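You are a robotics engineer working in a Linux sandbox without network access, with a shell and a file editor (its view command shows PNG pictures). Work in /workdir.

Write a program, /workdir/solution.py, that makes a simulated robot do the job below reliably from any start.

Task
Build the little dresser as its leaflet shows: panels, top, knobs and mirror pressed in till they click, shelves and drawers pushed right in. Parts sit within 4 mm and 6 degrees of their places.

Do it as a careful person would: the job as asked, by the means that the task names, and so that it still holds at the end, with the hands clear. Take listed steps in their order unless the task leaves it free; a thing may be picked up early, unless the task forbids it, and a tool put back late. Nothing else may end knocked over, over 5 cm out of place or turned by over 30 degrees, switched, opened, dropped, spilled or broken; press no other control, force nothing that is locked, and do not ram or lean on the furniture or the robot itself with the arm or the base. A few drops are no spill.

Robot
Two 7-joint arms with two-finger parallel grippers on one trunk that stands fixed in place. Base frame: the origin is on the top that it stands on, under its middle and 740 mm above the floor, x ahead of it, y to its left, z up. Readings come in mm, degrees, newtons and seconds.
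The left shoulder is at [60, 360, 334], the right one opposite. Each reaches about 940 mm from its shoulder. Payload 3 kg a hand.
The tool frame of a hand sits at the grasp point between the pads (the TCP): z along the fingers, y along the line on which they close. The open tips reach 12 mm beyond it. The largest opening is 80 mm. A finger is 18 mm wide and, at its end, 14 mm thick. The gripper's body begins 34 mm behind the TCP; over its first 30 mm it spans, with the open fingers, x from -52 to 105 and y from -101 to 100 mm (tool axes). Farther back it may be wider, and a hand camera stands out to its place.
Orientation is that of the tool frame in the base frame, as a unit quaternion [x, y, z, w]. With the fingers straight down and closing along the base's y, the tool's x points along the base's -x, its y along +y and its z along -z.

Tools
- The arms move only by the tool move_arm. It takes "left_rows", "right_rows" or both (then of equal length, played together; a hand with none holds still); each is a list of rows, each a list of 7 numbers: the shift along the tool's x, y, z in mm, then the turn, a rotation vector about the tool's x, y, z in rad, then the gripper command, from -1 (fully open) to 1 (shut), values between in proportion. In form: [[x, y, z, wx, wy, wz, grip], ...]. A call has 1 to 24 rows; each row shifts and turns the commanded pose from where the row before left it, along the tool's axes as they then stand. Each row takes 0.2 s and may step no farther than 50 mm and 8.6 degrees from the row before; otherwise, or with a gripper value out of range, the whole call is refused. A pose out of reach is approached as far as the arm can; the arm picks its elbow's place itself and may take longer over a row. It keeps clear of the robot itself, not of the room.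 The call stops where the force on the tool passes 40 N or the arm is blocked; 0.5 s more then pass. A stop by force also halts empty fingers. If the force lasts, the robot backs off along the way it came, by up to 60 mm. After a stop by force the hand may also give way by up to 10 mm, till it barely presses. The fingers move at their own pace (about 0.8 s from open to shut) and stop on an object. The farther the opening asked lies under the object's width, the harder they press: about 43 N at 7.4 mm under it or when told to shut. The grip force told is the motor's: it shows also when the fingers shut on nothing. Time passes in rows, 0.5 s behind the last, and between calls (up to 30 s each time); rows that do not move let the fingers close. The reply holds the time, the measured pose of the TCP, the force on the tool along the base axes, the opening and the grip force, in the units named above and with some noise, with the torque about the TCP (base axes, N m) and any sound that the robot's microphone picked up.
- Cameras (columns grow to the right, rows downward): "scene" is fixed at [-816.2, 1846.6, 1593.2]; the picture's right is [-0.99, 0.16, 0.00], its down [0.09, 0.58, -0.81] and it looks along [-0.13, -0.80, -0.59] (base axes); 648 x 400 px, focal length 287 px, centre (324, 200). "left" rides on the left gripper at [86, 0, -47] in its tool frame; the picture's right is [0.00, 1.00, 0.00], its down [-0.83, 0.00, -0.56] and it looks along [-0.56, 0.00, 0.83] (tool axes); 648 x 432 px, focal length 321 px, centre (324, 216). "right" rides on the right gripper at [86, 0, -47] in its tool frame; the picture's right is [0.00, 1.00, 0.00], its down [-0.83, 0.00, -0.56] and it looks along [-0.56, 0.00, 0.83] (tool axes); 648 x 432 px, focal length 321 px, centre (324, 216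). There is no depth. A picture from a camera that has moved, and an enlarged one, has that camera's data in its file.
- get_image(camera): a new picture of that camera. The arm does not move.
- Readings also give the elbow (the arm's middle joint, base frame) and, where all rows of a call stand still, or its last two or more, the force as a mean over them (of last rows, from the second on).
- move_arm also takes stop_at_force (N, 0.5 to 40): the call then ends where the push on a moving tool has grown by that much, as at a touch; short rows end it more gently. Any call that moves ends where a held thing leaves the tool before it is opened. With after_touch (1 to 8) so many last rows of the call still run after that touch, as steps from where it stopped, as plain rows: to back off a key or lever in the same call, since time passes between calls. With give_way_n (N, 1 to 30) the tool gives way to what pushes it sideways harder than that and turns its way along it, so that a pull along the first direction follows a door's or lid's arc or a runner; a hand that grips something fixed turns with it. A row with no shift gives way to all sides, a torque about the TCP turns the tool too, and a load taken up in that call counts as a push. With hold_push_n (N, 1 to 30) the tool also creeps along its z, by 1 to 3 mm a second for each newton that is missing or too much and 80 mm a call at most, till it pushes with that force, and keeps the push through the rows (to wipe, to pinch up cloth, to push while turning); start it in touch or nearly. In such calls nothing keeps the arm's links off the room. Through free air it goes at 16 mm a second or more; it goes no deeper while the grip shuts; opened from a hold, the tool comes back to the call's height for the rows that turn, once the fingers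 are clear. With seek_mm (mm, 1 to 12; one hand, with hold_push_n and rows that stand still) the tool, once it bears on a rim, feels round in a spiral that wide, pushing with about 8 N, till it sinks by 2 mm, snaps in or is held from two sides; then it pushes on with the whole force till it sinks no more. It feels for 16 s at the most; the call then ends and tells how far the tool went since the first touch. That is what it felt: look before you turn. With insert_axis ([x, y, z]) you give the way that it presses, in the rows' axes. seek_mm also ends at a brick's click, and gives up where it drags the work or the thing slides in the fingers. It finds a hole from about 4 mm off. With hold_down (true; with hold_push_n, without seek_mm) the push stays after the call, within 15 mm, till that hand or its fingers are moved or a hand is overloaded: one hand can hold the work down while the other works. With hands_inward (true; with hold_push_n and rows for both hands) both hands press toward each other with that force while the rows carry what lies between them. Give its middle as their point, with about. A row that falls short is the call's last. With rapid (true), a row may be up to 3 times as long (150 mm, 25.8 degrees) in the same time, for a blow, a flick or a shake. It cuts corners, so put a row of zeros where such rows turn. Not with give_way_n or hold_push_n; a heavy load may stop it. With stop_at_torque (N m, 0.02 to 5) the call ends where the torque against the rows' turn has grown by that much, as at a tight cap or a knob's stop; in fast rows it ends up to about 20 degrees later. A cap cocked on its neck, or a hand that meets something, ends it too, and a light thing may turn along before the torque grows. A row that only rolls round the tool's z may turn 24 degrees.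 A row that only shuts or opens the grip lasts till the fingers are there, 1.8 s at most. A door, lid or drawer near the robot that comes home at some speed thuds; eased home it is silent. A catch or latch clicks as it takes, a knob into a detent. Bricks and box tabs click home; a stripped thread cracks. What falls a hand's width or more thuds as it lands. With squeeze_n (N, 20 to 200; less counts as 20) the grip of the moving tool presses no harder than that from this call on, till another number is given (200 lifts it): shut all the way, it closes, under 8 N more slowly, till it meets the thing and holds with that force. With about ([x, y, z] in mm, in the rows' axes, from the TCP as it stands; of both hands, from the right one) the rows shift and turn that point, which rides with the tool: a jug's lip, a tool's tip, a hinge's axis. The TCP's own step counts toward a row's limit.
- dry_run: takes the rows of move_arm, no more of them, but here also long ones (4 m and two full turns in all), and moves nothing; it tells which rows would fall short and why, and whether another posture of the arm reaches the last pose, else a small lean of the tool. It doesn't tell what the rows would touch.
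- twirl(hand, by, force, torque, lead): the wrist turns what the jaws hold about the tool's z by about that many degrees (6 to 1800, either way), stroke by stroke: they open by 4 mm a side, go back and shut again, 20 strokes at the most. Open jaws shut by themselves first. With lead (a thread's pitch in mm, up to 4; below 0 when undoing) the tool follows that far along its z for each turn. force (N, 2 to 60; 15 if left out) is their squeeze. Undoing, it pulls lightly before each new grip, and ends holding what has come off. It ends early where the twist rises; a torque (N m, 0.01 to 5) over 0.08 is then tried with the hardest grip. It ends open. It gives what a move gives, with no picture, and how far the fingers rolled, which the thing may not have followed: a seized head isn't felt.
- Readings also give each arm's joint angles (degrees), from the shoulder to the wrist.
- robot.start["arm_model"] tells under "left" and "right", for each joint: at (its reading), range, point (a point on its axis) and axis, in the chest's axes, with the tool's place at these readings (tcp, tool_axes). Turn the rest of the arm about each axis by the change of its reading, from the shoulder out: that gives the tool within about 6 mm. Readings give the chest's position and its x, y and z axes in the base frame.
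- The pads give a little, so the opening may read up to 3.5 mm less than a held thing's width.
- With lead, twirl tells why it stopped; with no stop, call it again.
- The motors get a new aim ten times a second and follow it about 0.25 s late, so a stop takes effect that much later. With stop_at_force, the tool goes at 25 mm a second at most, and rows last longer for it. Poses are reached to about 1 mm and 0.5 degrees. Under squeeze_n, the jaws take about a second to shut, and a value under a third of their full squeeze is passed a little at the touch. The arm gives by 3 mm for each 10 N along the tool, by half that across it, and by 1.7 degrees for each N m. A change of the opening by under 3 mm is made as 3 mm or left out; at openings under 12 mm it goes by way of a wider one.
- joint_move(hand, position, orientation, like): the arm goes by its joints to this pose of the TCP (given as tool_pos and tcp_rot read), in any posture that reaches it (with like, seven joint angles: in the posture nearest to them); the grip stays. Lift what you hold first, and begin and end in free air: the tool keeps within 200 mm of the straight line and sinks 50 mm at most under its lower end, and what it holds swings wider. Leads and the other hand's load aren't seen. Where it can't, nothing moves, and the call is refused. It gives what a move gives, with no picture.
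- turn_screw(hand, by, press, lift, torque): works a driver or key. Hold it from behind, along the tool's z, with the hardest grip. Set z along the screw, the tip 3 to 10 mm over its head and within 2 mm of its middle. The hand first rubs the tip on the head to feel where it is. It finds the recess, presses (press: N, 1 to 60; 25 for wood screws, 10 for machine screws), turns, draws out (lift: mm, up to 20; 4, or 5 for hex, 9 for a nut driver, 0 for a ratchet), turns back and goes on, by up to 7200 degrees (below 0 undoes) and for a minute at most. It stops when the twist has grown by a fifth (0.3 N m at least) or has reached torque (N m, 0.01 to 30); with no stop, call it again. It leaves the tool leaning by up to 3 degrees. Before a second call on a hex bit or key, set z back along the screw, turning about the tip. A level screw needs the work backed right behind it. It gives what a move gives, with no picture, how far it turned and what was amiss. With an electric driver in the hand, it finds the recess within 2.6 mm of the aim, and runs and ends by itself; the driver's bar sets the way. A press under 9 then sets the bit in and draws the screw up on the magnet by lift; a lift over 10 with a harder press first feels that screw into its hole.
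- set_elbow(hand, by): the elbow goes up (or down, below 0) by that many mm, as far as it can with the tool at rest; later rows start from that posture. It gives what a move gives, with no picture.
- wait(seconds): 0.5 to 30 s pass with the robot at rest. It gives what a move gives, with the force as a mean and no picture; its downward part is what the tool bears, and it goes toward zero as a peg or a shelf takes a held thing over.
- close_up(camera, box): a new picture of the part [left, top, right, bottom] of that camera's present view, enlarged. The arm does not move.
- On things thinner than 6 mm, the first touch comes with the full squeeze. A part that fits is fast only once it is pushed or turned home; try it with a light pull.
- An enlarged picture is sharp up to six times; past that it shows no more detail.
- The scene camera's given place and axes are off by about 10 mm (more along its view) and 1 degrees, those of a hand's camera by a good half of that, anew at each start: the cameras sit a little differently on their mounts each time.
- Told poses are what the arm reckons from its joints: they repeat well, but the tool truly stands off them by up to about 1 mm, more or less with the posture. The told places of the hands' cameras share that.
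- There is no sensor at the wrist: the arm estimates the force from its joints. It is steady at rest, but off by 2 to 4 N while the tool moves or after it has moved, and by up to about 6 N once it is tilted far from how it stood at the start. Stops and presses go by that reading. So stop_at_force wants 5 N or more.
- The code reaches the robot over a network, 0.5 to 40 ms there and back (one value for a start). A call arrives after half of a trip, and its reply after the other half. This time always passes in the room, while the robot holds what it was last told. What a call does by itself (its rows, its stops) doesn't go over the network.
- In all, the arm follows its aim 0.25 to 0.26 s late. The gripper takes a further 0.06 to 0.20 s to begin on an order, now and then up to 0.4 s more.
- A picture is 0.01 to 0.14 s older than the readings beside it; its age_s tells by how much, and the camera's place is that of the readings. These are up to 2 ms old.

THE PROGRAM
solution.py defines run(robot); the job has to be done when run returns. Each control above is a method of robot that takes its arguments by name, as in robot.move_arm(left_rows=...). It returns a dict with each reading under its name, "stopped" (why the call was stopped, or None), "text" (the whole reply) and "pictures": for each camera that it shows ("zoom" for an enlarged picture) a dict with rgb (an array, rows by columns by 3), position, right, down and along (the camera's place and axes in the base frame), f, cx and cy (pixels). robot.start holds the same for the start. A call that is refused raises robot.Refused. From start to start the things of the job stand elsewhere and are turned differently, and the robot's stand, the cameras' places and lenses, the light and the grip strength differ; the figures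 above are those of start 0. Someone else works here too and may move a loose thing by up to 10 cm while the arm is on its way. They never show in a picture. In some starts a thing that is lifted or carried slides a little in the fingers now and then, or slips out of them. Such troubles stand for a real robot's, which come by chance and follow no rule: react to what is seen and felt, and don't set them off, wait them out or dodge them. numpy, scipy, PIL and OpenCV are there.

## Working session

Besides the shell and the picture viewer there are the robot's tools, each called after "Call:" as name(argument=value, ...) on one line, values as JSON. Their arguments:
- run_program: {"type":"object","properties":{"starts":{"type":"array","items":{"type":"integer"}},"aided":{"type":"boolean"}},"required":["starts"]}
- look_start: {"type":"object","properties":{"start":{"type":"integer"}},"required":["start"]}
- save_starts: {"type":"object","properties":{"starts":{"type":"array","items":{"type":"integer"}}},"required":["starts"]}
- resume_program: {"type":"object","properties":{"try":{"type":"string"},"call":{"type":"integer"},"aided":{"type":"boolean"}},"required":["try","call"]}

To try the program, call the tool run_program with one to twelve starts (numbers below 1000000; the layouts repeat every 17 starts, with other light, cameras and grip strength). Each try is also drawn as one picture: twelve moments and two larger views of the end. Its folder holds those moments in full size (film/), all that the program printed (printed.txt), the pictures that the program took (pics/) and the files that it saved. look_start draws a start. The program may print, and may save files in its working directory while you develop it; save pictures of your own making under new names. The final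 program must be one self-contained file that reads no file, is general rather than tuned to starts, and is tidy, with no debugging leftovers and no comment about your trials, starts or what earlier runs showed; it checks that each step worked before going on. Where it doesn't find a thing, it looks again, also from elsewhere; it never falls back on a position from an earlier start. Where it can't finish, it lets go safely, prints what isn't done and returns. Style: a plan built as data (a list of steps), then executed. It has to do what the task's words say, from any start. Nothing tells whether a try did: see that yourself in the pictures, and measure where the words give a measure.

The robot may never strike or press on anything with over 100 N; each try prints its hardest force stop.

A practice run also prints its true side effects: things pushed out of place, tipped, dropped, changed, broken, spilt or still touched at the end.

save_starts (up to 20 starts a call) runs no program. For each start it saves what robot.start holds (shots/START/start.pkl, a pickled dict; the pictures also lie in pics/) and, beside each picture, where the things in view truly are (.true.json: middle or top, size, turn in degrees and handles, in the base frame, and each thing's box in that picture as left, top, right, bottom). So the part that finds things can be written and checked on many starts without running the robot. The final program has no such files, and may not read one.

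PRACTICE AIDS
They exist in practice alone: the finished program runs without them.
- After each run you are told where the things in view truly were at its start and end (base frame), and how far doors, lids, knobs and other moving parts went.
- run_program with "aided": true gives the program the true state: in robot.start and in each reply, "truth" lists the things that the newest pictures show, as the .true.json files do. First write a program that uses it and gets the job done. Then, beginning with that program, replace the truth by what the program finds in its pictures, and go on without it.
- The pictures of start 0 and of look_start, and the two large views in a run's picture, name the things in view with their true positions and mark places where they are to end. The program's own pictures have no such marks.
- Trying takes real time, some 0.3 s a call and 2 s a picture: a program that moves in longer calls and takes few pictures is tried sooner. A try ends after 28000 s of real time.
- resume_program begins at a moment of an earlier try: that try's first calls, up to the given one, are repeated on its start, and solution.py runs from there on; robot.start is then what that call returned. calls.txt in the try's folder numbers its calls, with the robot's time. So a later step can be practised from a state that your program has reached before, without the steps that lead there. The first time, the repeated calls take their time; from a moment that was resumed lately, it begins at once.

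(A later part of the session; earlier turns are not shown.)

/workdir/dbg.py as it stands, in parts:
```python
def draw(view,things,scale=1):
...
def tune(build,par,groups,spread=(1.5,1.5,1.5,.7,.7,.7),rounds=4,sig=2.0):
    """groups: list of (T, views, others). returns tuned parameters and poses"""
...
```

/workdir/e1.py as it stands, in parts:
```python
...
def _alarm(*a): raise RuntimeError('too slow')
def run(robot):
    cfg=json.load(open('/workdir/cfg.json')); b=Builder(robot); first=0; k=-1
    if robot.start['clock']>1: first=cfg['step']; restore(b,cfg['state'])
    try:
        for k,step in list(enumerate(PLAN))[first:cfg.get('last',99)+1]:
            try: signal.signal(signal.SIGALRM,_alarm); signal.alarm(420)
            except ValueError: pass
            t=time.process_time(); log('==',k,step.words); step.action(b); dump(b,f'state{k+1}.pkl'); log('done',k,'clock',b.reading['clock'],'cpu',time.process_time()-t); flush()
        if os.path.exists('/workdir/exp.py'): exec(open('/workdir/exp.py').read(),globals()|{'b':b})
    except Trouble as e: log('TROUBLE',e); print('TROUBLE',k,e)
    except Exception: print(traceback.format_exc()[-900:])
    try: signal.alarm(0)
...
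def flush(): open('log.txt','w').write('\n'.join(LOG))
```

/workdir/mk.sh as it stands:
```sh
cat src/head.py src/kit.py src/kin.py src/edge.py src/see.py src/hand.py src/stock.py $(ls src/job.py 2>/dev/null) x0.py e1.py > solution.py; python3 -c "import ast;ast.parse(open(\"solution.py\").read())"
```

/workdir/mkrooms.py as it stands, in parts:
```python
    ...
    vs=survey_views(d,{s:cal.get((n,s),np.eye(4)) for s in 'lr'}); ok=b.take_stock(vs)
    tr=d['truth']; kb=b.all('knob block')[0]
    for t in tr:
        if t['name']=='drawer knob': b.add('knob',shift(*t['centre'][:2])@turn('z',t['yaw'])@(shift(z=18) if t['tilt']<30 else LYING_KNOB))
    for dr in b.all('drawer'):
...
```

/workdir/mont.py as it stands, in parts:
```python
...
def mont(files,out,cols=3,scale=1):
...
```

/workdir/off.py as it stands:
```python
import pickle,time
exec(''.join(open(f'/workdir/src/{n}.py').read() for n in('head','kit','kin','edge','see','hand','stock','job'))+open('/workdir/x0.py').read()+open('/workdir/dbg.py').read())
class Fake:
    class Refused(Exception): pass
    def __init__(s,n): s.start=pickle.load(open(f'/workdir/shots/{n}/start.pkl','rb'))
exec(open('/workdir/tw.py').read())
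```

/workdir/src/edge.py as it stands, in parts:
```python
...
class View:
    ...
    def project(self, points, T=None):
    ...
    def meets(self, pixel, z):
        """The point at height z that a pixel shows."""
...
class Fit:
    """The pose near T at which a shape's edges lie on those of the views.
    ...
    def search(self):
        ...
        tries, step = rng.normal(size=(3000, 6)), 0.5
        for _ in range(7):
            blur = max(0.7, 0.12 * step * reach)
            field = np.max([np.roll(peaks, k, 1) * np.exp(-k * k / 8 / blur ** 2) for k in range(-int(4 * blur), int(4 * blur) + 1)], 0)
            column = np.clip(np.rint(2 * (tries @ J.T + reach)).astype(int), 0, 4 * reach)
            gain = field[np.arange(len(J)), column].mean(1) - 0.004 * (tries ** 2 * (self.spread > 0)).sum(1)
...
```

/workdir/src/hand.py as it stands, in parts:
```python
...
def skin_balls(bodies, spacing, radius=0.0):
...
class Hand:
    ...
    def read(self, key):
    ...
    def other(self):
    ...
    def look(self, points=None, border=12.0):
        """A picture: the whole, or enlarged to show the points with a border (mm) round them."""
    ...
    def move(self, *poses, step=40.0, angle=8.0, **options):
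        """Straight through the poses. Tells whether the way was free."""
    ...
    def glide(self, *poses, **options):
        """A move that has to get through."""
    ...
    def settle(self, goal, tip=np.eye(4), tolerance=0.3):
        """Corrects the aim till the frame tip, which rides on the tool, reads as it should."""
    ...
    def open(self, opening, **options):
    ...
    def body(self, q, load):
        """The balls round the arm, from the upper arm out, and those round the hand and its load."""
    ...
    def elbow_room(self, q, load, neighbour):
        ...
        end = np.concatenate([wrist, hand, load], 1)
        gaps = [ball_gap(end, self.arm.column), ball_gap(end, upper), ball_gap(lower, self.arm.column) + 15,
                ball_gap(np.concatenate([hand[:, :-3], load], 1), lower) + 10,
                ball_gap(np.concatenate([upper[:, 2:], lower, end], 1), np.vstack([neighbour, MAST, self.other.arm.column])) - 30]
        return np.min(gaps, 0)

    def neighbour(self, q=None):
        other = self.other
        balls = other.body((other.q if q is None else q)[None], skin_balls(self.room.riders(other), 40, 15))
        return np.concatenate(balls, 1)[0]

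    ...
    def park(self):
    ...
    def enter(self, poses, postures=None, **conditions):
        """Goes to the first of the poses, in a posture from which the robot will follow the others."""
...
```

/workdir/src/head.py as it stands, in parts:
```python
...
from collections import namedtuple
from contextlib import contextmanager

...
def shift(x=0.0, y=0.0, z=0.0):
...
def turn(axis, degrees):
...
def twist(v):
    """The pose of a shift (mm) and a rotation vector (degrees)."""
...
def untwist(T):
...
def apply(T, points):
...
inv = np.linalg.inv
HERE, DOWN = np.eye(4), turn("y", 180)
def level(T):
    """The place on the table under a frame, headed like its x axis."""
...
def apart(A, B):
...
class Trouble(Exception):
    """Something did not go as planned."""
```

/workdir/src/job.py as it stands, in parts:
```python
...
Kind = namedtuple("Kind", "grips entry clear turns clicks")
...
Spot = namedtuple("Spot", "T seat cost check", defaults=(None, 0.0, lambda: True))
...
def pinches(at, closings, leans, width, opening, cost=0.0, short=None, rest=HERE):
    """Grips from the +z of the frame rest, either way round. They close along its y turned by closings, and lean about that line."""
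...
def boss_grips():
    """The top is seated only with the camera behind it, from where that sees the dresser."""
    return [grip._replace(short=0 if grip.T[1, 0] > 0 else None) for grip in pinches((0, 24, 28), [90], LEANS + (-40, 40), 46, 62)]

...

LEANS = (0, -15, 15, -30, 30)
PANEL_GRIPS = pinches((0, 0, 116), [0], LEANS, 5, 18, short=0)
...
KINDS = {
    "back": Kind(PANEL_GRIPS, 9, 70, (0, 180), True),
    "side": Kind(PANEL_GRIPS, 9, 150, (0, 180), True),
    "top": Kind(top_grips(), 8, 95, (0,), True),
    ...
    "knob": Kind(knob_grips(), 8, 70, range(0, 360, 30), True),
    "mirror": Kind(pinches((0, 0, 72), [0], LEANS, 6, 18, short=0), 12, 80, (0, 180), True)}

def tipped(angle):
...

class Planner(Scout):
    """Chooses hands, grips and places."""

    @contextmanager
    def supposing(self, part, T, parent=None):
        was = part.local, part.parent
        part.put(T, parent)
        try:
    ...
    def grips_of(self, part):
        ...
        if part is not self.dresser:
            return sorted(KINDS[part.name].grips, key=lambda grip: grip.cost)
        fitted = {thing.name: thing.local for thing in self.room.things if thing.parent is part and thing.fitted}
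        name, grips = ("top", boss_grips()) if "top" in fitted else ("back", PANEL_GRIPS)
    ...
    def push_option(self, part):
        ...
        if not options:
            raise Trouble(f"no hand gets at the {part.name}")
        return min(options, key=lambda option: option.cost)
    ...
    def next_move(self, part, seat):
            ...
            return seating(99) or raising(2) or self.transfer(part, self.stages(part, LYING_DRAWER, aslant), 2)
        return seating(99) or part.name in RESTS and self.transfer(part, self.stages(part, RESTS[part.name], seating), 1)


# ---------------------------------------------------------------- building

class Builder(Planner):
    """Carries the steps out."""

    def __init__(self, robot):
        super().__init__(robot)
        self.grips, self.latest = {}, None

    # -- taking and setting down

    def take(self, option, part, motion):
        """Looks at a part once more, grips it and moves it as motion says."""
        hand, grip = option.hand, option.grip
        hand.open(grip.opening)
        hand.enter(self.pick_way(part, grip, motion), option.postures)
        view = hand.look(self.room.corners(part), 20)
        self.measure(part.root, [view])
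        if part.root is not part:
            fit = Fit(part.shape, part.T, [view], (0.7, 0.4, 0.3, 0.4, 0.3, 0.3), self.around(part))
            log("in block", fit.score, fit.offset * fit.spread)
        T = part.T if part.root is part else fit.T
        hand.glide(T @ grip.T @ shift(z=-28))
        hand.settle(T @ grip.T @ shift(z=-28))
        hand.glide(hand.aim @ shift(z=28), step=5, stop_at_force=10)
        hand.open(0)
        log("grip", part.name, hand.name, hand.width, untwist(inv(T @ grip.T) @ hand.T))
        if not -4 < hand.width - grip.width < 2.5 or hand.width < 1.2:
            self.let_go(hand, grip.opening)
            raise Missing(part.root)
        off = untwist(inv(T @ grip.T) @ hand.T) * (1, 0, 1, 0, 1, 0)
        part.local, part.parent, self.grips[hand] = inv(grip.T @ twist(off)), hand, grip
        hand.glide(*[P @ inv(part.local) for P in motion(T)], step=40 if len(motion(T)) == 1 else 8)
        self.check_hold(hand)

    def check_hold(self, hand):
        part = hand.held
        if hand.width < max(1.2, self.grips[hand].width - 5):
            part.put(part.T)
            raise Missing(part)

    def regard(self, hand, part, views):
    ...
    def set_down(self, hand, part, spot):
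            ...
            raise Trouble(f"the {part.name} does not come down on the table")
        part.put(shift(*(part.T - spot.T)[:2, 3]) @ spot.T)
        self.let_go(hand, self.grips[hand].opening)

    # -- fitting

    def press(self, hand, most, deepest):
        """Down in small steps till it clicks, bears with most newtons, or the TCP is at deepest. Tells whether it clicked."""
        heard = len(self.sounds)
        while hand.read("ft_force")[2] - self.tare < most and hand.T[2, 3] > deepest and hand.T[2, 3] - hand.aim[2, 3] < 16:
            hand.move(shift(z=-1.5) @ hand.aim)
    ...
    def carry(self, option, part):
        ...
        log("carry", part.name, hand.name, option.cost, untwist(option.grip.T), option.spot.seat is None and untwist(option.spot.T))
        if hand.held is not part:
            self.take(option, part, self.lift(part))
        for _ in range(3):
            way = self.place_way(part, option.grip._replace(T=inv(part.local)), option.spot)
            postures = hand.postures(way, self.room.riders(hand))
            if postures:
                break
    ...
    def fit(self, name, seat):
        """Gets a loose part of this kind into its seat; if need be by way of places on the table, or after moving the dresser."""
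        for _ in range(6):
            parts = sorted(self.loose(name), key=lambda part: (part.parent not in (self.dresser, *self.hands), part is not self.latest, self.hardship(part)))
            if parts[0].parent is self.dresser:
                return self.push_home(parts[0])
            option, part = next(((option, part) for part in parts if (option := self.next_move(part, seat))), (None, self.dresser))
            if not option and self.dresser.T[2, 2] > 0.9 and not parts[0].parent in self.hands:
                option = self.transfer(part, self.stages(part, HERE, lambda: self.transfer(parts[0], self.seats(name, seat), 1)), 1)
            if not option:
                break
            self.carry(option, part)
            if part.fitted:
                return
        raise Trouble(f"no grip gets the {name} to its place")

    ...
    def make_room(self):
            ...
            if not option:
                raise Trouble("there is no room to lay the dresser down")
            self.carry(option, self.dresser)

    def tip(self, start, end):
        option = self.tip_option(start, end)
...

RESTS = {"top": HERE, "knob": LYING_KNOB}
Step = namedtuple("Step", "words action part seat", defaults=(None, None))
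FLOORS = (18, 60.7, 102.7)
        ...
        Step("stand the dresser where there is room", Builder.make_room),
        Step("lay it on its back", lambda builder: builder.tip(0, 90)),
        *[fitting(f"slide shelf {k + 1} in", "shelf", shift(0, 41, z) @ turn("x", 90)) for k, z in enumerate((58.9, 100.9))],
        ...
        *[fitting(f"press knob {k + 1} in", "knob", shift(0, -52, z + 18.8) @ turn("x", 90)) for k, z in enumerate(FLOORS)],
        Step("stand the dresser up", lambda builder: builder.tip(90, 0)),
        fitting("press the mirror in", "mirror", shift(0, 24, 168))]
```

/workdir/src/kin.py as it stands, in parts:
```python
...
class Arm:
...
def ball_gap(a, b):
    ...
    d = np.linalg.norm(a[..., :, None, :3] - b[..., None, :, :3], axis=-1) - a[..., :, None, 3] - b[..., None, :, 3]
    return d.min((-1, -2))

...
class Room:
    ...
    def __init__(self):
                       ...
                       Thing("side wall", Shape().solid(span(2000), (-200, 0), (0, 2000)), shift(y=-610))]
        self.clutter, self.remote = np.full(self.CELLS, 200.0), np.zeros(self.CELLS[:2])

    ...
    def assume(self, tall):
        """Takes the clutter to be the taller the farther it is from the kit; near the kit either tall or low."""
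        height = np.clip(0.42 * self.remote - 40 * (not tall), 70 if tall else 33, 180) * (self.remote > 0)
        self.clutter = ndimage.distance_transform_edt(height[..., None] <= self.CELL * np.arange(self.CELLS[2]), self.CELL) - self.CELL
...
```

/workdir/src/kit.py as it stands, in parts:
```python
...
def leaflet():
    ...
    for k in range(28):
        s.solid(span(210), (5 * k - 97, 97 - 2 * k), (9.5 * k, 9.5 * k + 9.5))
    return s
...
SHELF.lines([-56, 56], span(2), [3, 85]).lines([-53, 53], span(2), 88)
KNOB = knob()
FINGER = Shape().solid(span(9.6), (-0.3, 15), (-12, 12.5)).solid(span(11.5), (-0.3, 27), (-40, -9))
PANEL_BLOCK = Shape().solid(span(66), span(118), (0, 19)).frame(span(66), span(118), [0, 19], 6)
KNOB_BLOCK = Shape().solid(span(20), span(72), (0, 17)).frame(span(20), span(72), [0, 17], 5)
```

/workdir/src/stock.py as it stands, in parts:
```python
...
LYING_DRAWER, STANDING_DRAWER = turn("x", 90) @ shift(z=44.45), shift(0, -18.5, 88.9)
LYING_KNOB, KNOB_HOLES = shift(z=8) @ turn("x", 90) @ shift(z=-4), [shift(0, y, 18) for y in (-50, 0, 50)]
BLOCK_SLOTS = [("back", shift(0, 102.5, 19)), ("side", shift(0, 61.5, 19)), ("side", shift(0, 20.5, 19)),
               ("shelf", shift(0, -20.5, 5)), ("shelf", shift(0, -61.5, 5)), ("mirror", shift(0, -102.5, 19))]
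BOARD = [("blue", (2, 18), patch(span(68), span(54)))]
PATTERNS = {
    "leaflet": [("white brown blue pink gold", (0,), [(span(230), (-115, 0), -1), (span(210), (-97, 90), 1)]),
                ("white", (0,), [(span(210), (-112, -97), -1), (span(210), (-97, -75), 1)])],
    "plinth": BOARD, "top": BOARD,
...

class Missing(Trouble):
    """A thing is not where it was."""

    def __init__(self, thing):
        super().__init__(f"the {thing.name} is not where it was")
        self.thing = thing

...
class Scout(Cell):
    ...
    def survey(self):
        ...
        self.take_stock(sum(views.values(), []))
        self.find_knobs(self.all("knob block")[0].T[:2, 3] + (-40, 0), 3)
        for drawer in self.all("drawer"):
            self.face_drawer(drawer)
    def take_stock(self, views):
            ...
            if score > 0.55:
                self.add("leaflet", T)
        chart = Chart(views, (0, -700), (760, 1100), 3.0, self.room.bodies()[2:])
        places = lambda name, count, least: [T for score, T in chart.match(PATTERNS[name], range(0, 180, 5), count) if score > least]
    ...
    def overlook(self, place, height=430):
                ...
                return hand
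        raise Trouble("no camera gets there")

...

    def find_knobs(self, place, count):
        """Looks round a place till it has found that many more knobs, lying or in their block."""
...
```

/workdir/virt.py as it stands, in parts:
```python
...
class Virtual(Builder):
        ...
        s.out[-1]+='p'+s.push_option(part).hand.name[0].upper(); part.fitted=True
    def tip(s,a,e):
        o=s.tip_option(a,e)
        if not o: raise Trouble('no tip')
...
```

View /workdir/pics/m1.png

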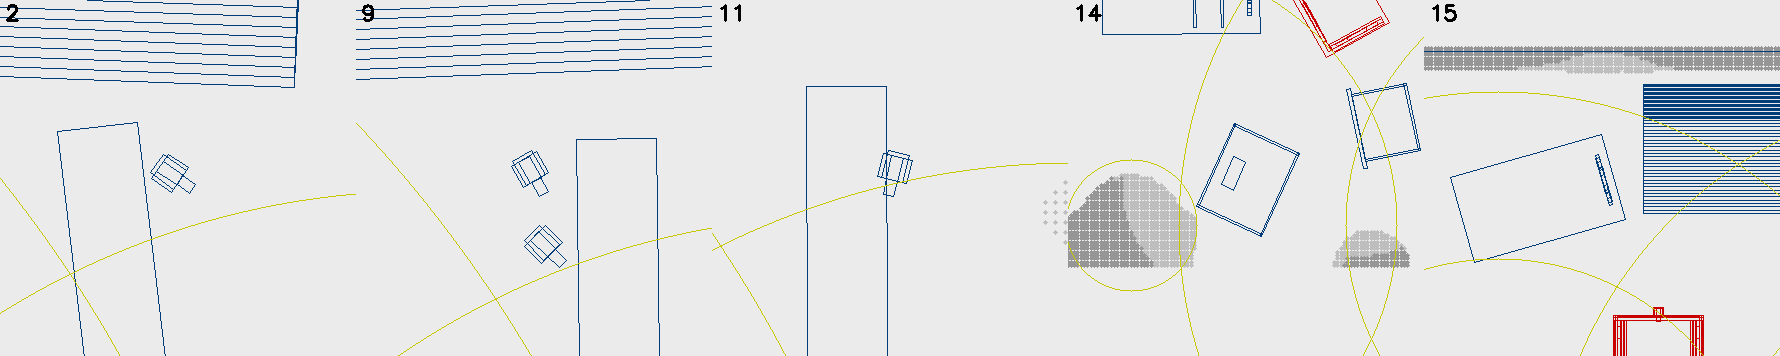

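```bash
cd /workdir && python3 - <<'E'
s=open('src/hand.py').read()
s=s.replace('''        gaps = [ball_gap(end, self.arm.column), ball_gap(end, upper), ball_gap(lower, self.arm.column) + 15,
                ball_gap(np.concatenate([hand[:, :-3], load], 1), lower) + 10,
                ball_gap(np.concatenate([upper[:, 2:], lower, end], 1), np.vstack([neighbour, MAST, self.other.arm.column])) - 30]
''','''        arm, fixed = np.concatenate([upper[:, 2:], lower, wrist, hand], 1), np.vstack([MAST, self.other.arm.column])
        gaps = [ball_gap(arm[:, -len(ROUGH_BALLS) - 6:], self.arm.column), ball_gap(end, upper), ball_gap(lower, self.arm.column) + 15,
                ball_gap(np.concatenate([hand[:, :-3], load], 1), lower) + 10, ball_gap(arm, fixed) - 12,
                ball_gap(load, np.vstack([fixed, self.arm.column])) + 20, ball_gap(np.concatenate([arm, load], 1), neighbour) - 30]
''').replace("arm[:, -len(ROUGH_BALLS) - 6:]","np.concatenate([wrist, hand], 1)")
s=s.replace('''        balls = other.body((other.q if q is None else q)[None], skin_balls(self.room.riders(other), 40, 15))
        return np.concatenate(balls, 1)[0]''','''        balls = other.body((other.q if q is None else q)[None], skin_balls(self.room.riders(other), 40, 15))
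        return np.concatenate(balls, 1)[0]''')
open('src/hand.py','w').write(s)
s=open('src/kin.py').read()
s=s.replace("return d.min((-1, -2))","return d.min((-1, -2), initial=np.inf)")
open('src/kin.py','w').write(s)
s=open('src/job.py').read()
s=s.replace("LEANS = (0, -15, 15, -30, 30)","LEANS = (0, -15, 15, -30, 30, -42, 42)").replace("LEANS + (-40, 40)","LEANS")
s=s.replace('''pinches((0, 0, 72), [0], LEANS, 6, 18, short=0), 12, 80, (0, 180), True)}''','''pinches((0, 0, 72), [0], LEANS + (-55, 55, -65, 65), 6, 18, short=0), 12, 80, (0, 180), True),
    "knob block": Kind([grip for y in (0, -25, 25, -50, 50) for grip in pinches((0, y, 17), [90], LEANS[:3], 40, 50, abs(y) / 25)], 0, 0, (), False)}''')
s=s.replace('''            option, part = next(((option, part) for part in parts if (option := self.next_move(part, seat))), (None, self.dresser))
            if not option and self.dresser.T[2, 2] > 0.9 and not parts[0].parent in self.hands:
                option = self.transfer(part, self.stages(part, HERE, lambda: self.transfer(parts[0], self.seats(name, seat), 1)), 1)
            if not option:
                break
''','''            moves = itertools.chain(((self.next_move(part, seat), part) for part in parts), self.clearings(parts[0], seat))
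            option, part = next((move for move in moves if move[0]), (None, None))
            if not option:
                break
''').replace("            if part.fitted:\n                return\n","            if part.fitted and part.name == name:\n                return\n")
s=s.replace('''

# ---------------------------------------------------------------- building''','''
    def clearings(self, part, seat):
        """(option, thing) for moving a thing that keeps the hands from a part or from its seat."""
        if part.parent in self.hands or self.room.tall:
            return
        block, takeable = self.all("knob block")[0], lambda: any(self.picks(part, self.grips_of(part)))
        if apart(part.T, block.T) < 150 and not takeable():
            places = [self.homes.get(block, block.T) @ shift(x, y) for x, y in ((-36, 0), (36, 0), (-25, -25), (25, 25), (-25, 25), (25, -25))]
            bare = lambda: self.room.gap(placed([block.T], skin_balls([(KNOB_BLOCK, HERE)], 8)), self.room.bodies([block]), lift=50)[0] > 2
            spots = [Spot(T, None, 0, lambda T=T: self.holds_with(block, T, lambda: bare() and takeable())) for T in places]
            yield self.transfer(block, spots, 1), block
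        if self.dresser.T[2, 2] > 0.9:
            seating = lambda: self.transfer(part, self.seats(part.name, seat), 1)
            yield self.transfer(self.dresser, itertools.islice(self.stages(self.dresser, HERE, seating), 20), 1), self.dresser


# ---------------------------------------------------------------- building''')
s=s.replace('''        self.grips, self.latest = {}, None
''','''        self.grips, self.homes, self.latest = {}, {}, None
''').replace('''            self.carry(option, part)
            if part.fitted and''','''            if part.name == "knob block":
                self.homes.setdefault(part, part.T)
            self.carry(option, part)
            if part.fitted and''').replace('''    def tip(self, start''','''    def tidy(self):
        """Puts back what was moved out of the way."""
        for thing in list(self.homes):
            option = self.transfer(thing, [Spot(self.homes[thing])])
            if option:
                self.carry(option, thing)
            del self.homes[thing]

    def tip(self, start''').replace('''        Step("stand the dresser up"''','''        Step("put back what was in the way", Builder.tidy),
        Step("stand the dresser up"''')
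open('src/job.py','w').write(s)
s=open('src/kin.py').read()
s=s.replace("        self.clutter, self.remote = np.full(self.CELLS, 200.0), np.zeros(self.CELLS[:2])","        self.clutter, self.remote, self.tall = np.full(self.CELLS, 200.0), np.zeros(self.CELLS[:2]), True").replace('''        height = np.clip(0.42 * self.remote''','''        self.tall = tall
        height = np.clip(0.42 * self.remote''')
open('src/kin.py','w').write(s)
s=open('mkrooms.py').read()
s=s.replace("kb=b.all('knob block')[0]","kb=b.all('knob block')[0]; t=[t for t in tr if t['name']=='knob block'][0]; print('   kb err',kb.T[:2,3]-t['centre'][:2]); kb.put(shift(*t['centre'][:2])@turn('z',t['yaw']+90))")
open('mkrooms.py','w').write(s)
E
timeout 300 python3 mkrooms.py | grep -v True | tr '\n' ' '; sh v2.sh 2,9,11 14,15,5 1 99 100
```

```text
   kb err [-0.06 -0.76]    kb err [-0.87  0.08]    kb err [-1.27  0.74]    kb err [-0.54  0.23]    kb err [-2.16  0.05]    kb err [-0.51  1.16]    kb err [-1.18 -0.26]    kb err [-0.64 -0.72]    kb err [ 0.02 -0.22]    kb err [-0.94 -0.  ]    kb err [-0.6   2.52]    kb err [ -4.22 -15.5 ]    kb err [ 0.13 -1.26]    kb err [-0.4   0.01]    kb err [-0.85 -0.07]    kb err [-1.37 -2.2 ] 2 bacL5 sidL5 sidL4 topR7 pliR7* (9s) tipR2 sheR4 sheR4 draR8* draL5pR draL6* draL5pR (6s) draL7* draR6* draR5pR (9s) knoL5 (7s) knoL12* knoL7pR (6s) knoL12* knoL7pR tipR2 mirR5
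9 bacL5 sidR5 sidL4 topR5 pliR8* (12s) tipR2 sheR4 sheR4 draL7* draL6pR (5s) draL9* draL5pR (6s) draL7* draR7* draR5pR (9s) knoR8* knoL8pR (12s) LOW knoL10* knoL6pR (14s) LOW knoL4* knoL9* knoL7pR (14s) knoL4* tipR3 mirR4
11 bacL4 sidL4 sidL4 topR4 pliR8* (6s) tipR2 sheL4 sheL4 draL8* draL6pR draR12* draR4pR draL7* draL8* draL4pR (9s) knoL11* knoL8pL (14s) LOW !!13 no grip gets the knob to its place 15s
14 bacL5 sidR4 sidR4 topR9 pliR7* tipR2 sheR4 sheR4 draL7* draL5pL (6s) draL6* draL8* draL4pL (9s) draL9* draR4pR knoR7pL knoR12* knoL7pL (6s) LOW knoR8* knoR8pR (11s) tipR2 LOW pliR5* mirL6
15 bacL4 sidL6 sidL4 topR5 pliR7* (14s) tipR2 sheL4 sheR6 draL7* draL5pR draL8* draR4pR draL9* draR5pR knoL13* knoL7pR (15s) LOW knoL12* knoL6pR (16s) LOW knoL4* knoL7pR (11s) knoL4* tipR3 LOW !!17 no grip gets the mirror to its place 12s
5 bacL5 sidL7 sidL5 topL10 pliR8* (12s) tipR3 sheR5 sheL6 draL6* draR7* draR5pR (10s) draL9* draR4pR (5s) draL11* draR5pR (5s) knoR4 knoL9* knoL6pR (9s) LOW !!14 no grip gets the knob to its place 9s
```

```bash
cd /workdir && cat > t5.py <<'E'
exec(open('off.py').read())
from mont import mont
import sys
ims=[]
for a in sys.argv[1:]:
    n,name=a.split(':'); n=int(n); b=vroom(n); b.room.assume(False); print(n)
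    for p in b.loose(name): o=best_picks(b,p,8)
    if name=='knob': best_picks(b,b.all('knob block')[0],8)
    x,y=p.T[:2,3]; r=170 if name=='knob' else 270
    im=plan_pic(b,None,res=r/180,lim=((x-r,x+r),(y-r,y+r))); cv2.putText(im,str(n),(5,20),0,.7,(0,0,0),2); ims.append(im[:356,:356])
mont(ims,'pics/m1.png',len(ims),1)
E
python3 t5.py 11:knob 5:knob 15:mirror
```

```text
11
knob [ 419.15 -197.1     8.  ] 0 fit; 20:-12.5 20:-12.5 20:-12.5 20:-12.5 20:-12.6 20:-12.6 20:-12.8 20:-12.8
knob [ 451.12 -268.03    8.  ] 0 fit; 0:-2.5 0:-2.5 20:-2.7 20:-2.7 20:-5.3 20:-7.1 20:-7.1 30:-7.5
knob block [ 430. -230.    0.] 18 fit; 0:3.0LR 0:3.0LR 0:3.0LR 0:3.0LR 0:3.0LR 0:3.0LR 15:1.6LR 15:1.6LR
5
knob [421.72 -94.01   8.  ] 0 fit; 20:-12.9 20:-12.9 20:-12.9 20:-12.9 20:-12.9 20:-12.9 20:-12.9 20:-12.9
knob block [ 430. -130.    0.] 27 fit; 0:3.0LR 0:3.0LR 0:3.0LR 0:3.0LR 0:3.0LR 0:3.0LR 0:3.0LR 0:3.0LR
15
mirror [577.06 201.69  19.  ] 0 fit; 55:-1.2 42:-5.7 42:-5.7 30:-12.4 30:-12.4 15:-16.4 15:-16.4 55:-21.1
```

View /workdir/pics/m1.png

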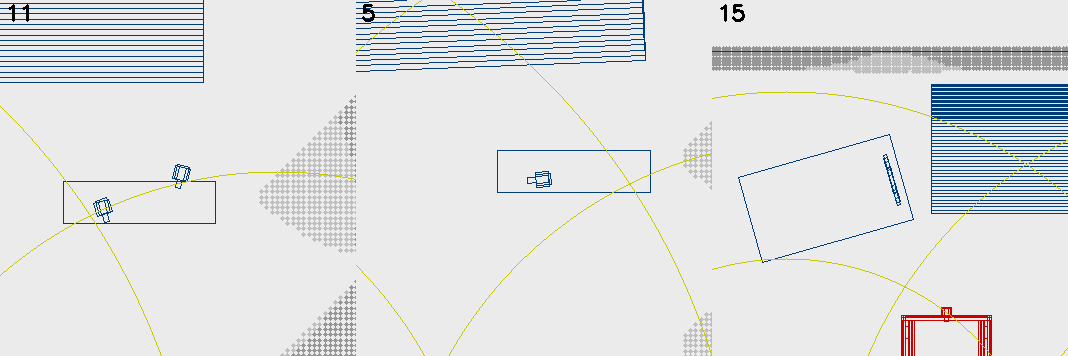

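```bash
cd /workdir && python3 - <<'E'
s=open('mkrooms.py').read()
s=s.replace("turn('z',t['yaw']+90))","turn('z',t['yaw'])); t=[t for t in tr if t['name']=='dresser leaflet'][0]; L=shift(*t['centre'][:2])@turn('z',t['yaw']); print('leaf',min((untwist(inv(L)@l.T)[[0,1,5]] for l in b.all('leaflet')),key=lambda e:abs(e[0])))").replace("print('   kb err',kb.T[:2,3]-t['centre'][:2]); ","")
open('mkrooms.py','w').write(s)
s=open('src/job.py').read()
s=s.replace('''    "mirror": Kind(pinches((0, 0, 72), [0], LEANS + (-55, 55, -65, 65), 6, 18, short=0), 12, 80, (0, 180), True),
''','''    "mirror": Kind([grip for x, z in ((0, 72), (-16, 67), (16, 67)) for grip in pinches((x, 0, z), [0], LEANS + (-55, 55), 6, 18, abs(x) / 4, 0)],
                   12, 80, (0, 180), True),
''')
open('src/job.py','w').write(s)
from vd import data
print([t for t in data(8)['truth'] if 'leaflet' in t['name']][0])
E
timeout 300 python3 mkrooms.py | grep -v True | tr '\n' ' '; sh v2.sh 2,9,11 14,15,5 12 99 100
```

```text
{'name': 'dresser leaflet', 'centre': [628.0, -66.0, 133.0], 'size': [420.0, 193.0, 265.0], 'yaw': -89.0, 'tilt': 0, 'foot_top_z': [0.0, 265.0]}
leaf [ 2. -2.  0.] leaf [3. 0. 0.] leaf [ 0.07 -4.   -1.  ] leaf [-0.16 -9.    1.  ] leaf [-0.1 -3.  -0. ] leaf [-0.93  2.03 -0.  ] leaf [ -1. -14.   0.] leaf [-0.96 -2.02 -1.  ] leaf [ 2.   -0.03 -1.  ] leaf [-3.1  -2.89 -0.  ] leaf [-1.89 -3.07  0.  ] leaf [15. -4.  0.] leaf [ 1.02  0.98 -1.  ] leaf [-1.  0.  0.] leaf [ 3.   -0.05 -1.  ] leaf [ 4.   -0.07 -1.  ] 2 LOW !!12 no grip gets the knob to its place 83s
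9 LOW !!12 no grip gets the knob to its place 71s
11 LOW !!12 timeout 100s
14 LOW !!12 timeout 100s
15 LOW !!12 timeout 100s
5 LOW !!12 timeout 100s
```

```bash
cd /workdir && python3 - <<'E'
exec(open('off.py').read())
from vd import data
cal=pickle.load(open('cal.pkl','rb'))
def build(w,y0,z0,y1,z1):
    s=Shape().solid((0,1),(0,1),(-9,-8))
    P=[(-w,y0,z0),(w,y0,z0),(w,y1,z1),(-w,y1,z1)]
    for a,b in zip(P,P[1:]+P[:1]): s.line(a,b)
    return s
G=[]
for n in (0,3,6,8,11):
    d=data(n); vs=survey_views(d,{s:cal.get((n,s),np.eye(4)) for s in 'lr'}); t=[t for t in d['truth'] if t['name']=='dresser leaflet'][0]
    G.append((shift(*t['centre'][:2])@turn('z',t['yaw']),vs,[]))
S,Ts=tune(build,dict(w=210,y0=-96,z0=1,y1=50,z1=264),G,spread=(.4,.4,0.01,0.01,0.01,.3),rounds=5,sig=8)
from mont import mont
mont([draw(v,[(S,Ts[3])]) for v in (G[3][1][0],G[3][1][4])],'pics/m1.png',2,1)
E
```

```text
w=210.10±0.12 y0=-96.95±0.22 z0=5.52±0.48 y1=55.37±0.59 z1=265.49±0.88 score 0.75
```

View /workdir/pics/m1.png

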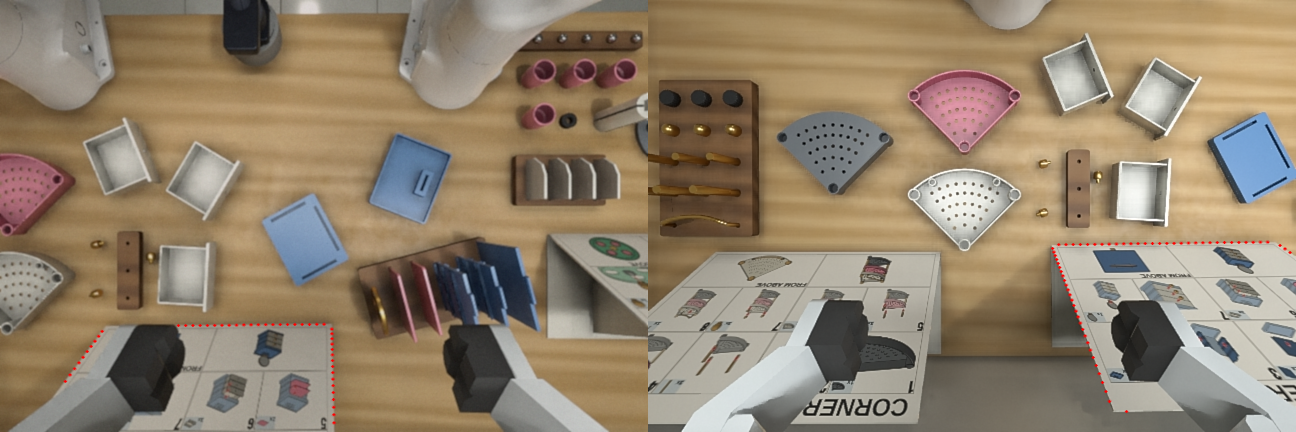

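```bash
cd /workdir && python3 - <<'E'
s=open('src/kit.py').read()
s=s.replace("(5 * k - 97, 97 - 2 * k)","(5.57 * k - 100, 97 - 1.4 * k)")
s=s.replace('''KNOB = knob()
''','''KNOB = knob()
LEAFLET_FACE = Shape().solid(span(1), span(1), span(1)).lines(span(210), -97, 5.5).lines(span(210), 55.4, 265.5)
LEAFLET_FACE.line((-210, -97, 5.5), (-210, 55.4, 265.5)).line((210, -97, 5.5), (210, 55.4, 265.5))
''')
open('src/kit.py','w').write(s)

s=open('src/stock.py').read()
s=s.replace('''                self.add("leaflet", T)
''','''                fit = Fit(LEAFLET_FACE, T, views, (8, 8, 0, 0, 0, 1.5))
                self.add("leaflet", fit.T if fit.score > 0.45 else T)
''')
s=s.replace('''LYING_KNOB, KNOB_HOLES = shift(z=8) @ turn("x", 90) @ shift(z=-4), [shift(0, y, 18) for y in (-50, 0, 50)]
''','''LYING_KNOB, KNOB_HOLES = shift(z=8) @ turn("x", 90) @ shift(z=-4), [shift(0, y, 18) for y in (-50, 0, 50)]
FLAT = turn("x", 90)
RESTS = {"plinth": [HERE, turn("x", -90)], "drawer": [FLAT, HERE, turn("x", -90)], "top": [HERE], "knob": [FLAT, DOWN],
         "back": [FLAT], "side": [FLAT], "shelf": [FLAT], "mirror": [FLAT], "knob block": [HERE], "panel block": [HERE]}
COLOURS = {"plinth": "blue pink white", "drawer": "white", "shelf": "pink", "mirror": "gold white", "knob block": "brown gold",
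           "panel block": "brown pink blue gold"}
''')
s=s.replace('''class Missing(Trouble):''','''def resting(shape, attitude):
    """The pose of a shape that lies in this attitude on the table, centred on the origin, and the half sizes of its box."""
    corners = apply(attitude, shape.boxes.reshape(-1, 3))
    low, high = corners.min(0), corners.max(0)
    return shift(*-(low + high)[:2] / 2, -low[2]) @ attitude, (high - low) / 2


class Missing(Trouble):''')
s=s.replace('''        self.find_knobs(self.all("knob block")[0].T[:2, 3] + (-40, 0), 3)
''','''        block = self.all("knob block")[0]
        self.find_again(block)
        for _ in KNOB_HOLES:
            self.add("knob", *self.find_knob(block.T[:2, 3] + (-40, 0)))
''')
a=s.index('    def find_knobs(')
s=s[:a]+'''    def sweep(self, *places):
        """Hands that look down, one after the other, on these places and then all round the first."""
        ring = [places[0] + aside for aside in ((30, -110), (-60, 110), (30, 220), (-120, -60), (-60, -240))]
        for place in [*places, *ring]:
            try:
                yield self.overlook(np.clip(place, (170, -450), (520, 850))), place
            except Cramped:
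                continue

    def find_knob(self, *places, but=None):
        """A knob that is not among those known, but for one: its pose, and the block if it stands in that."""
        block, known = self.all("knob block")[0], [knob for knob in self.all("knob") if knob is not but]
        others = self.room.bodies([but] if but else [])[2:]
        for hand, place in self.sweep(*places):
            view = hand.look(np.array([(*place, 0)]), 190)
            hiding = [(thing.shape, thing.T) for thing in self.all("leaflet") + self.all("mirror") + known]
            size = 16 * view.f / view.T[2, 3]
            gold = cv2.GaussianBlur((colours(view)["gold"] * ~silhouettes(view, hiding + view.blinds, 3)).astype(np.float32), (0, 0), 0.35 * size)
            peaks = np.argwhere((gold == ndimage.maximum_filter(gold, int(1.6 * size))) & (gold > 0.12))
            peaks = [k[::-1] for k in sorted(peaks, key=lambda k: -gold[tuple(k)])[:8]]
            for pixel in sorted(peaks, key=lambda pixel: np.linalg.norm(view.meets(pixel, 8)[:2] - places[0])):
                holes = [hole for hole in KNOB_HOLES if np.linalg.norm(view.project(apply(block.T @ hole, (0, 0, 8))) - pixel) < 0.6 * size]
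                point = view.meets(pixel, 25 if holes else 8)
                fit = self.knob_at(point, hand.look(point[None], 22), others, *[block.T @ hole for hole in holes])
                log("knob?", point, len(holes), fit.score, fit.T[2, :3])
                if fit.score > 0.42 and all(apart(fit.T, knob.T) > 10 for knob in known):
                    return (inv(block.T) @ fit.T, block) if holes else (fit.T, None)
        raise Trouble("a knob is nowhere to be seen")

    def knob_at(self, point, view, others, hole=None):
        """The best fit of a knob in a hole of its block, or at a point on the table."""
        if hole is not None:
            return Fit(KNOB, hole, [view], (2, 2, 0, 0, 0, 0), others)
        lying = settled(KNOB, shift(*point[:2]), LYING_KNOB, range(0, 360, 30), [view], others, 2.5, 12)
        upturned = settled(KNOB, shift(*point[:2]), shift(z=14) @ DOWN, [0], [view], others, 2.5, 0)
        return upturned if upturned.score > lying.score + 0.1 else lying

    def measure(self, thing, views, doubt=3.0):
        """Corrects the place of a thing that rests on the table, with all that is fitted to it."""
        before, pivot = thing.T, inv(thing.T) @ shift(*self.room.corners(thing).mean(0))
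        for doubt in (doubt, 9):
            spread = (doubt, doubt, 0.3, 0.1, 0.1, (3 if thing.name == "knob" else 0.6) * doubt)
            fit = Fit(self.room.whole(thing), before, views, spread, self.around(thing), pivot)
            log("measure", thing.name, fit.score, fit.offset * fit.spread, fit.doubt[[0, 1, 5]])
            if fit.score > (0.42 if thing.name == "knob" else 0.5):
                thing.put(fit.T)
                if apart(before @ pivot, fit.T @ pivot) > 9:
                    raise Trouble(f"the {thing.name} has shifted")
                return
        raise Missing(thing)

    def find_again(self, thing, *places):
        """Looks from above for a thing that has been moved or dropped, where it was last and at these places."""
        places = [self.room.corners(thing).mean(0)[:2], *places]
        if thing.name == "knob":
            thing.local, thing.parent = self.find_knob(*places, but=thing)
            return
        shape, others = self.room.whole(thing), self.room.bodies([thing])[2:]
        for hand, place in self.sweep(*places):
            view, fits = hand.look(), []
            chart = Chart([view], place - 260, place + 260, 3.0, others)
            for rest, half in (resting(shape, attitude) for attitude in RESTS[thing.name]):
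                for height in {min(2 * half[2], 19), 2 * half[2]}:
                    pattern = (COLOURS.get(thing.name, "blue"), (height,), patch(span(half[0]), span(half[1])))
                    fits += [(settled(shape, T, rest, range(0, 360, 90), [view], others, 7), rest)
                             for score, T in chart.match([pattern], range(0, 180, 5), 2) if score > 0.3]
            for fit, rest in sorted(fits, key=lambda pair: -pair[0].score)[:2]:
                close = hand.look(apply(fit.T, shape.boxes.reshape(-1, 3)))
                fit = settled(shape, level(fit.T @ inv(rest)), rest, range(0, 360, 90), [close], others)
                log("again", thing.name, fit.score, untwist(fit.T))
                if fit.score > 0.55:
                    return thing.put(fit.T)
        raise Trouble(f"the {thing.name} is nowhere to be seen")
'''
s=s.replace('raise Trouble("no camera gets there")','raise Cramped("no camera gets there")')
open('src/stock.py','w').write(s)
s=open('src/head.py').read()
s+='''

class Cramped(Trouble):
    """There is no room for what has to be done."""
'''
open('src/head.py','w').write(s)

s=open('src/job.py').read()
s=s.replace('''        return seating(99) or part.name in RESTS and self.transfer(part, self.stages(part, RESTS[part.name], seating), 1)''','''        rest = {"top": HERE, "knob": LYING_KNOB}.get(part.name)
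        return seating(99) or rest is not None and self.transfer(part, self.stages(part, rest, seating), 1)''')
s=s.replace('''RESTS = {"top": HERE, "knob": LYING_KNOB}
''','')
s=s.replace('raise Trouble(f"no hand gets at','raise Cramped(f"no hand gets at').replace('raise Trouble(f"no grip gets','raise Cramped(f"no grip gets').replace('raise Trouble("there is no room','raise Cramped("there is no room')
s=s.replace('''            return sorted(KINDS[part.name].grips, key=lambda grip: grip.cost)
''','''            return sorted(KINDS[part.name].grips, key=lambda grip: grip.cost + 3 * self.failures.count((part, id(grip))))
''')
a=s.index('    def __init__(self, robot):\n        super().__init__(robot)\n        self.grips'); z=s.index('    def check_hold(')
s=s[:a]+'''    # -- taking and setting down

    def grasp(self, option, part, motion):
        """Looks at a part once more and grips it, in a posture from which it can be moved as motion says."""
        hand, grip = option.hand, option.grip
        self.failures.append((part, id(grip)))
        hand.enter(self.pick_way(part, grip, motion), option.postures)
        hand.open(grip.opening)
        view = hand.look(self.room.corners(part), 20)
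        self.measure(part.root, [view])
        T = part.T
        if part.root is not part:
            fit = Fit(part.shape, T, [view], (0.7, 0.4, 0.3, 0.4, 0.3, 0.3), self.around(part))
            log("in block", fit.score, fit.offset * fit.spread)
            if fit.score < 0.35:
                raise Missing(part)
            T = fit.T
        hand.glide(T @ grip.T @ shift(z=-28))
        hand.settle(T @ grip.T @ shift(z=-28))
        hand.glide(hand.aim @ shift(z=28), step=5, stop_at_force=10)
        hand.open(0)
        log("grip", part.name, hand.name, hand.width, untwist(inv(T @ grip.T) @ hand.T))
        if not abs(hand.width - grip.width) < 5.5 or hand.width < 1.2:
            self.let_go(hand, grip.opening)
            raise Trouble(f"the {part.name} is not between the fingers")
        off = untwist(inv(T @ grip.T) @ hand.T) * (1, 0, 1, 0, 1, 0)
        part.local, part.parent, self.grips[hand] = inv(grip.T @ twist(off)), hand, grip
        self.origin = T[:2, 3]
        self.failures.pop()

'''+s[z:]
s=s.replace('''class Planner(Scout):
    """Chooses hands, grips and places."""
''','''class Planner(Scout):
    """Chooses hands, grips and places."""

    def __init__(self, robot):
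        super().__init__(robot)
        self.grips, self.failures, self.homes, self.latest, self.origin = {}, [], {}, None, None
''')
s=s.replace('''        if hand.width < max(1.2, self.grips[hand].width - 5):
            part.put(part.T)
            raise Missing(part)
''','''        if hand.width < max(1.2, self.grips[hand].width - 8):
            log("LOST", part.name, hand.width, self.sounds[-2:])
            part.put(part.T)
            raise Missing(part, self.origin, (self.origin + part.T[:2, 3]) / 2)
''')
s=s.replace('''        part.put(shift(*(part.T - spot.T)[:2, 3]) @ spot.T)
        self.let_go(hand, self.grips[hand].opening)
''','''        part.put(shift(*(part.T - spot.T)[:2, 3]) @ spot.T)
        self.let_go(hand, self.grips[hand].opening)
        view = hand.look(self.room.corners(part), 20)
        if part.name == "knob":
            fit = self.knob_at(self.room.corners(part).mean(0), view, self.around(part))
            log("knob now", fit.score, untwist(inv(part.T) @ fit.T))
            part.put(fit.T if fit.score > 0.42 else part.T)
        self.measure(part, [view])
''')
s=s.replace('''        if hand.held is not part:
            self.take(option, part, self.lift(part))
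''','''        if hand.held is not part:
            lift = self.lift(part)
            self.grasp(option, part, lift)
            hand.glide(*lift(hand.aim))
            self.check_hold(hand)
''')
s=s.replace('''        for _ in range(6):
            parts = sorted(''','''        for _ in range(7):
            if any(part.fitted and apart(part.local, seat) < 1 for part in self.all(name)):
                return
            parts = sorted(''').replace('''                return self.push_home(parts[0])
''','''                self.push_home(parts[0])
                continue
''').replace("            if part.fitted and part.name == name:\n                return\n","")
a=s.index('    def tip(self'); z=s.index('Step = namedtuple')
s=s[:a]+'''    def tip(self, end):
        """Tips the dresser to an angle, also from half way."""
        dresser = self.dresser
        start = np.degrees(np.arctan2(-dresser.T[2, 1], dresser.T[2, 2]))
        if not dresser.parent:
            if abs(start - end) < 10:
                return
            option = self.tip_option(start, end)
            if not option:
                raise Cramped("no hand can tip the dresser")
            self.grasp(option, dresser, tipping(start, end))
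        hand = dresser.parent
        hand.glide(*[T @ inv(dresser.local) for T in tipping(start, end)(dresser.T)], step=8, angle=5)
        self.check_hold(hand)
        dresser.put(level(dresser.T @ inv(tipped(end))) @ tipped(end))
        log("tipped", hand.read("ft_force"))
        self.let_go(hand, self.grips[hand].opening)
        self.measure(dresser, [self.overlook(self.room.corners(dresser).mean(0)[:2], 480).look(self.room.corners(dresser), 30)])

    def stand_clear(self):
        for hand in self.hands:
            hand.park()

    # -- when something goes wrong

    def back_off(self):
        """Takes the hands away from whatever they are close to."""
        for hand in self.hands:
            hand.aim = hand.T
            if hand.held:
                self.check_hold(hand)
            if hand.held is not self.dresser and hand.fits([hand.T] * 2, hand.opening, load=self.room.riders(hand), margin=25) < 0:
                hand.move(shift(z=70) @ hand.T if hand.held else hand.T @ shift(z=-70), step=15, stop_at_force=20)

    def attempt(self, step):
        """Does a step, and after a setback finds out how things stand and tries again. Tells whether it is done."""
        self.room.assume(True)
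        lost = None
        for trial in range(7):
            try:
                if trial:
                    self.back_off()
                if lost:
                    self.find_again(lost.thing, *lost.places)
                    lost = None
                step.action(self)
                return True
            except (Trouble, self.robot.Refused) as trouble:
                print(f"{step.words}: {trouble}")
                log("TROUBLE", trouble)
                lost = trouble if isinstance(trouble, Missing) else lost
                if isinstance(trouble, Cramped):
                    if not self.room.tall:
                        break
                    self.room.assume(False)
        return False

    def give_up(self):
        """Lowers whatever the hands hold till it rests, lets go and stands clear."""
        for hand in self.hands:
            part, hand.aim = hand.held, hand.T
            if part:
                with suppress(Trouble, self.robot.Refused):
                    rest = shift(*-part.T[:2, 3], -self.room.corners(part)[:, 2].min()) @ part.T
                    option = self.transfer(part, self.stages(part, rest, lambda: True), 1)
                    if option:
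                        hand.enter(self.place_way(part, option.grip, option.spot))
                hand.move(shift(z=-self.room.corners(part)[:, 2].min() - 2) @ hand.aim, step=10, stop_at_force=8)
                part.put(part.T)
                with suppress(Trouble):
                    self.let_go(hand, self.grips[hand].opening)
        with suppress(Trouble, self.robot.Refused):
            self.back_off()
            self.stand_clear()


'''+s[z:]
s=s.replace("builder.tip(0, 90)","builder.tip(90)").replace("builder.tip(90, 0)","builder.tip(0)")
s=s.replace('''shift(0, 24, 168))]''','''shift(0, 24, 168)),
        Step("stand clear", Builder.stand_clear)]''')
open('src/job.py','w').write(s)
s=open('src/stock.py').read()
s=s.replace('''    """A thing is not where it was."""

    def __init__(self, thing):
        super().__init__(f"the {thing.name} is not where it was")
        self.thing = thing''','''    """A thing is not where it was. places: where else it may be."""

    def __init__(self, thing, *places):
        super().__init__(f"the {thing.name} is not where it was")
        self.thing, self.places = thing, places''')
open('src/stock.py','w').write(s)
s=open('src/head.py').read().replace("import contextmanager","import contextmanager, suppress"); open('src/head.py','w').write(s)
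open('src/main.py','w').write('''

def run(robot):
    builder = Builder(robot)
    for k, step in enumerate(PLAN):
        if not builder.attempt(step):
            builder.give_up()
            print("Not done:", "; ".join(step.words for step in PLAN[k:]))
            return
    print("The dresser is built.")
''')
s=open('e1.py').read()
s=s.replace("step.action(b); dump(b,f'state{k+1}.pkl'); log('done',k,'clock',b.reading['clock'],'cpu',time.process_time()-t); flush()","ok=b.attempt(step); dump(b,f'state{k+1}.pkl'); log('done',k,ok,'clock',b.reading['clock'],'cpu',time.process_time()-t); flush()\n            if not ok: print('FAILED',k); break").replace("alarm(420)","alarm(900)")
open('e1.py','w').write(s)
s=open('virt.py').read()
s=s.replace('''    def tip(s,a,e):
        o=s.tip_option(a,e)''','''    def stand_clear(s): pass
    def tip(s,e):
        a=90-e; o=s.tip_option(a,e)''')
open('virt.py','w').write(s)
s=open('mkrooms.py').read().replace("if t['name']=='drawer knob': b.add(","if t['name']=='drawer knob': k=b.add(").replace("else LYING_KNOB))","else LYING_KNOB)); t['tilt']<30 and k.put(k.T,kb)")
open('mkrooms.py','w').write(s)
E
grep -n "Kind(\|def fit" src/job.py | head; timeout 300 python3 mkrooms.py | grep -v True | tr '\n' ' '; echo '{"last":99}' > cfg.json; sh mk.sh
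```

```text
60:    "back": Kind(PANEL_GRIPS, 9, 70, (0, 180), True),
61:    "side": Kind(PANEL_GRIPS, 9, 150, (0, 180), True),
62:    "top": Kind(top_grips(), 8, 95, (0,), True),
63:    "shelf": Kind([grip for x in (0, -30, 30) for grip in pinches((x, 0, 82), [0], LEANS, 4, 16, abs(x) / 15, 0)], 88, 150, (0, 180), False),
64:    "drawer": Kind(drawer_grips(), 84, 150, (0,), False),
65:    "knob": Kind(knob_grips(), 8, 70, range(0, 360, 30), True),
66:    "mirror": Kind([grip for x, z in ((0, 72), (-16, 67), (16, 67)) for grip in pinches((x, 0, z), [0], LEANS + (-55, 55), 6, 18, abs(x) / 4, 0)],
68:    "knob block": Kind([grip for y in (0, -25, 25, -50, 50) for grip in pinches((0, y, 17), [90], LEANS[:3], 40, 50, abs(y) / 25)], 0, 0, (), False)}
464:    def fit(self, name, seat):
581:def fitting(words, part, seat):
leaf [ 1.57 -0.31  0.26] leaf [-0.11 -0.57 -0.07] leaf [ 0.12  0.03 -0.21] leaf [-0.21  0.4  -0.11] leaf [ 0.67 -0.84 -0.47] leaf [-1.02  1.21 -0.28] leaf [ -1.35 -16.88  -0.31] leaf [-0.18  0.    0.33] leaf [ 0.33  1.45 -0.26] leaf [ 0.47 -0.83 -0.24] leaf [-1.2   0.67 -0.4 ] leaf [14.89 -1.49 -0.76] leaf [0.56 2.32 0.  ] leaf [-3.43  0.9  -0.34] leaf [-0.51  0.54 -0.58] leaf [ 0.64 -0.07 -0.21] 
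```

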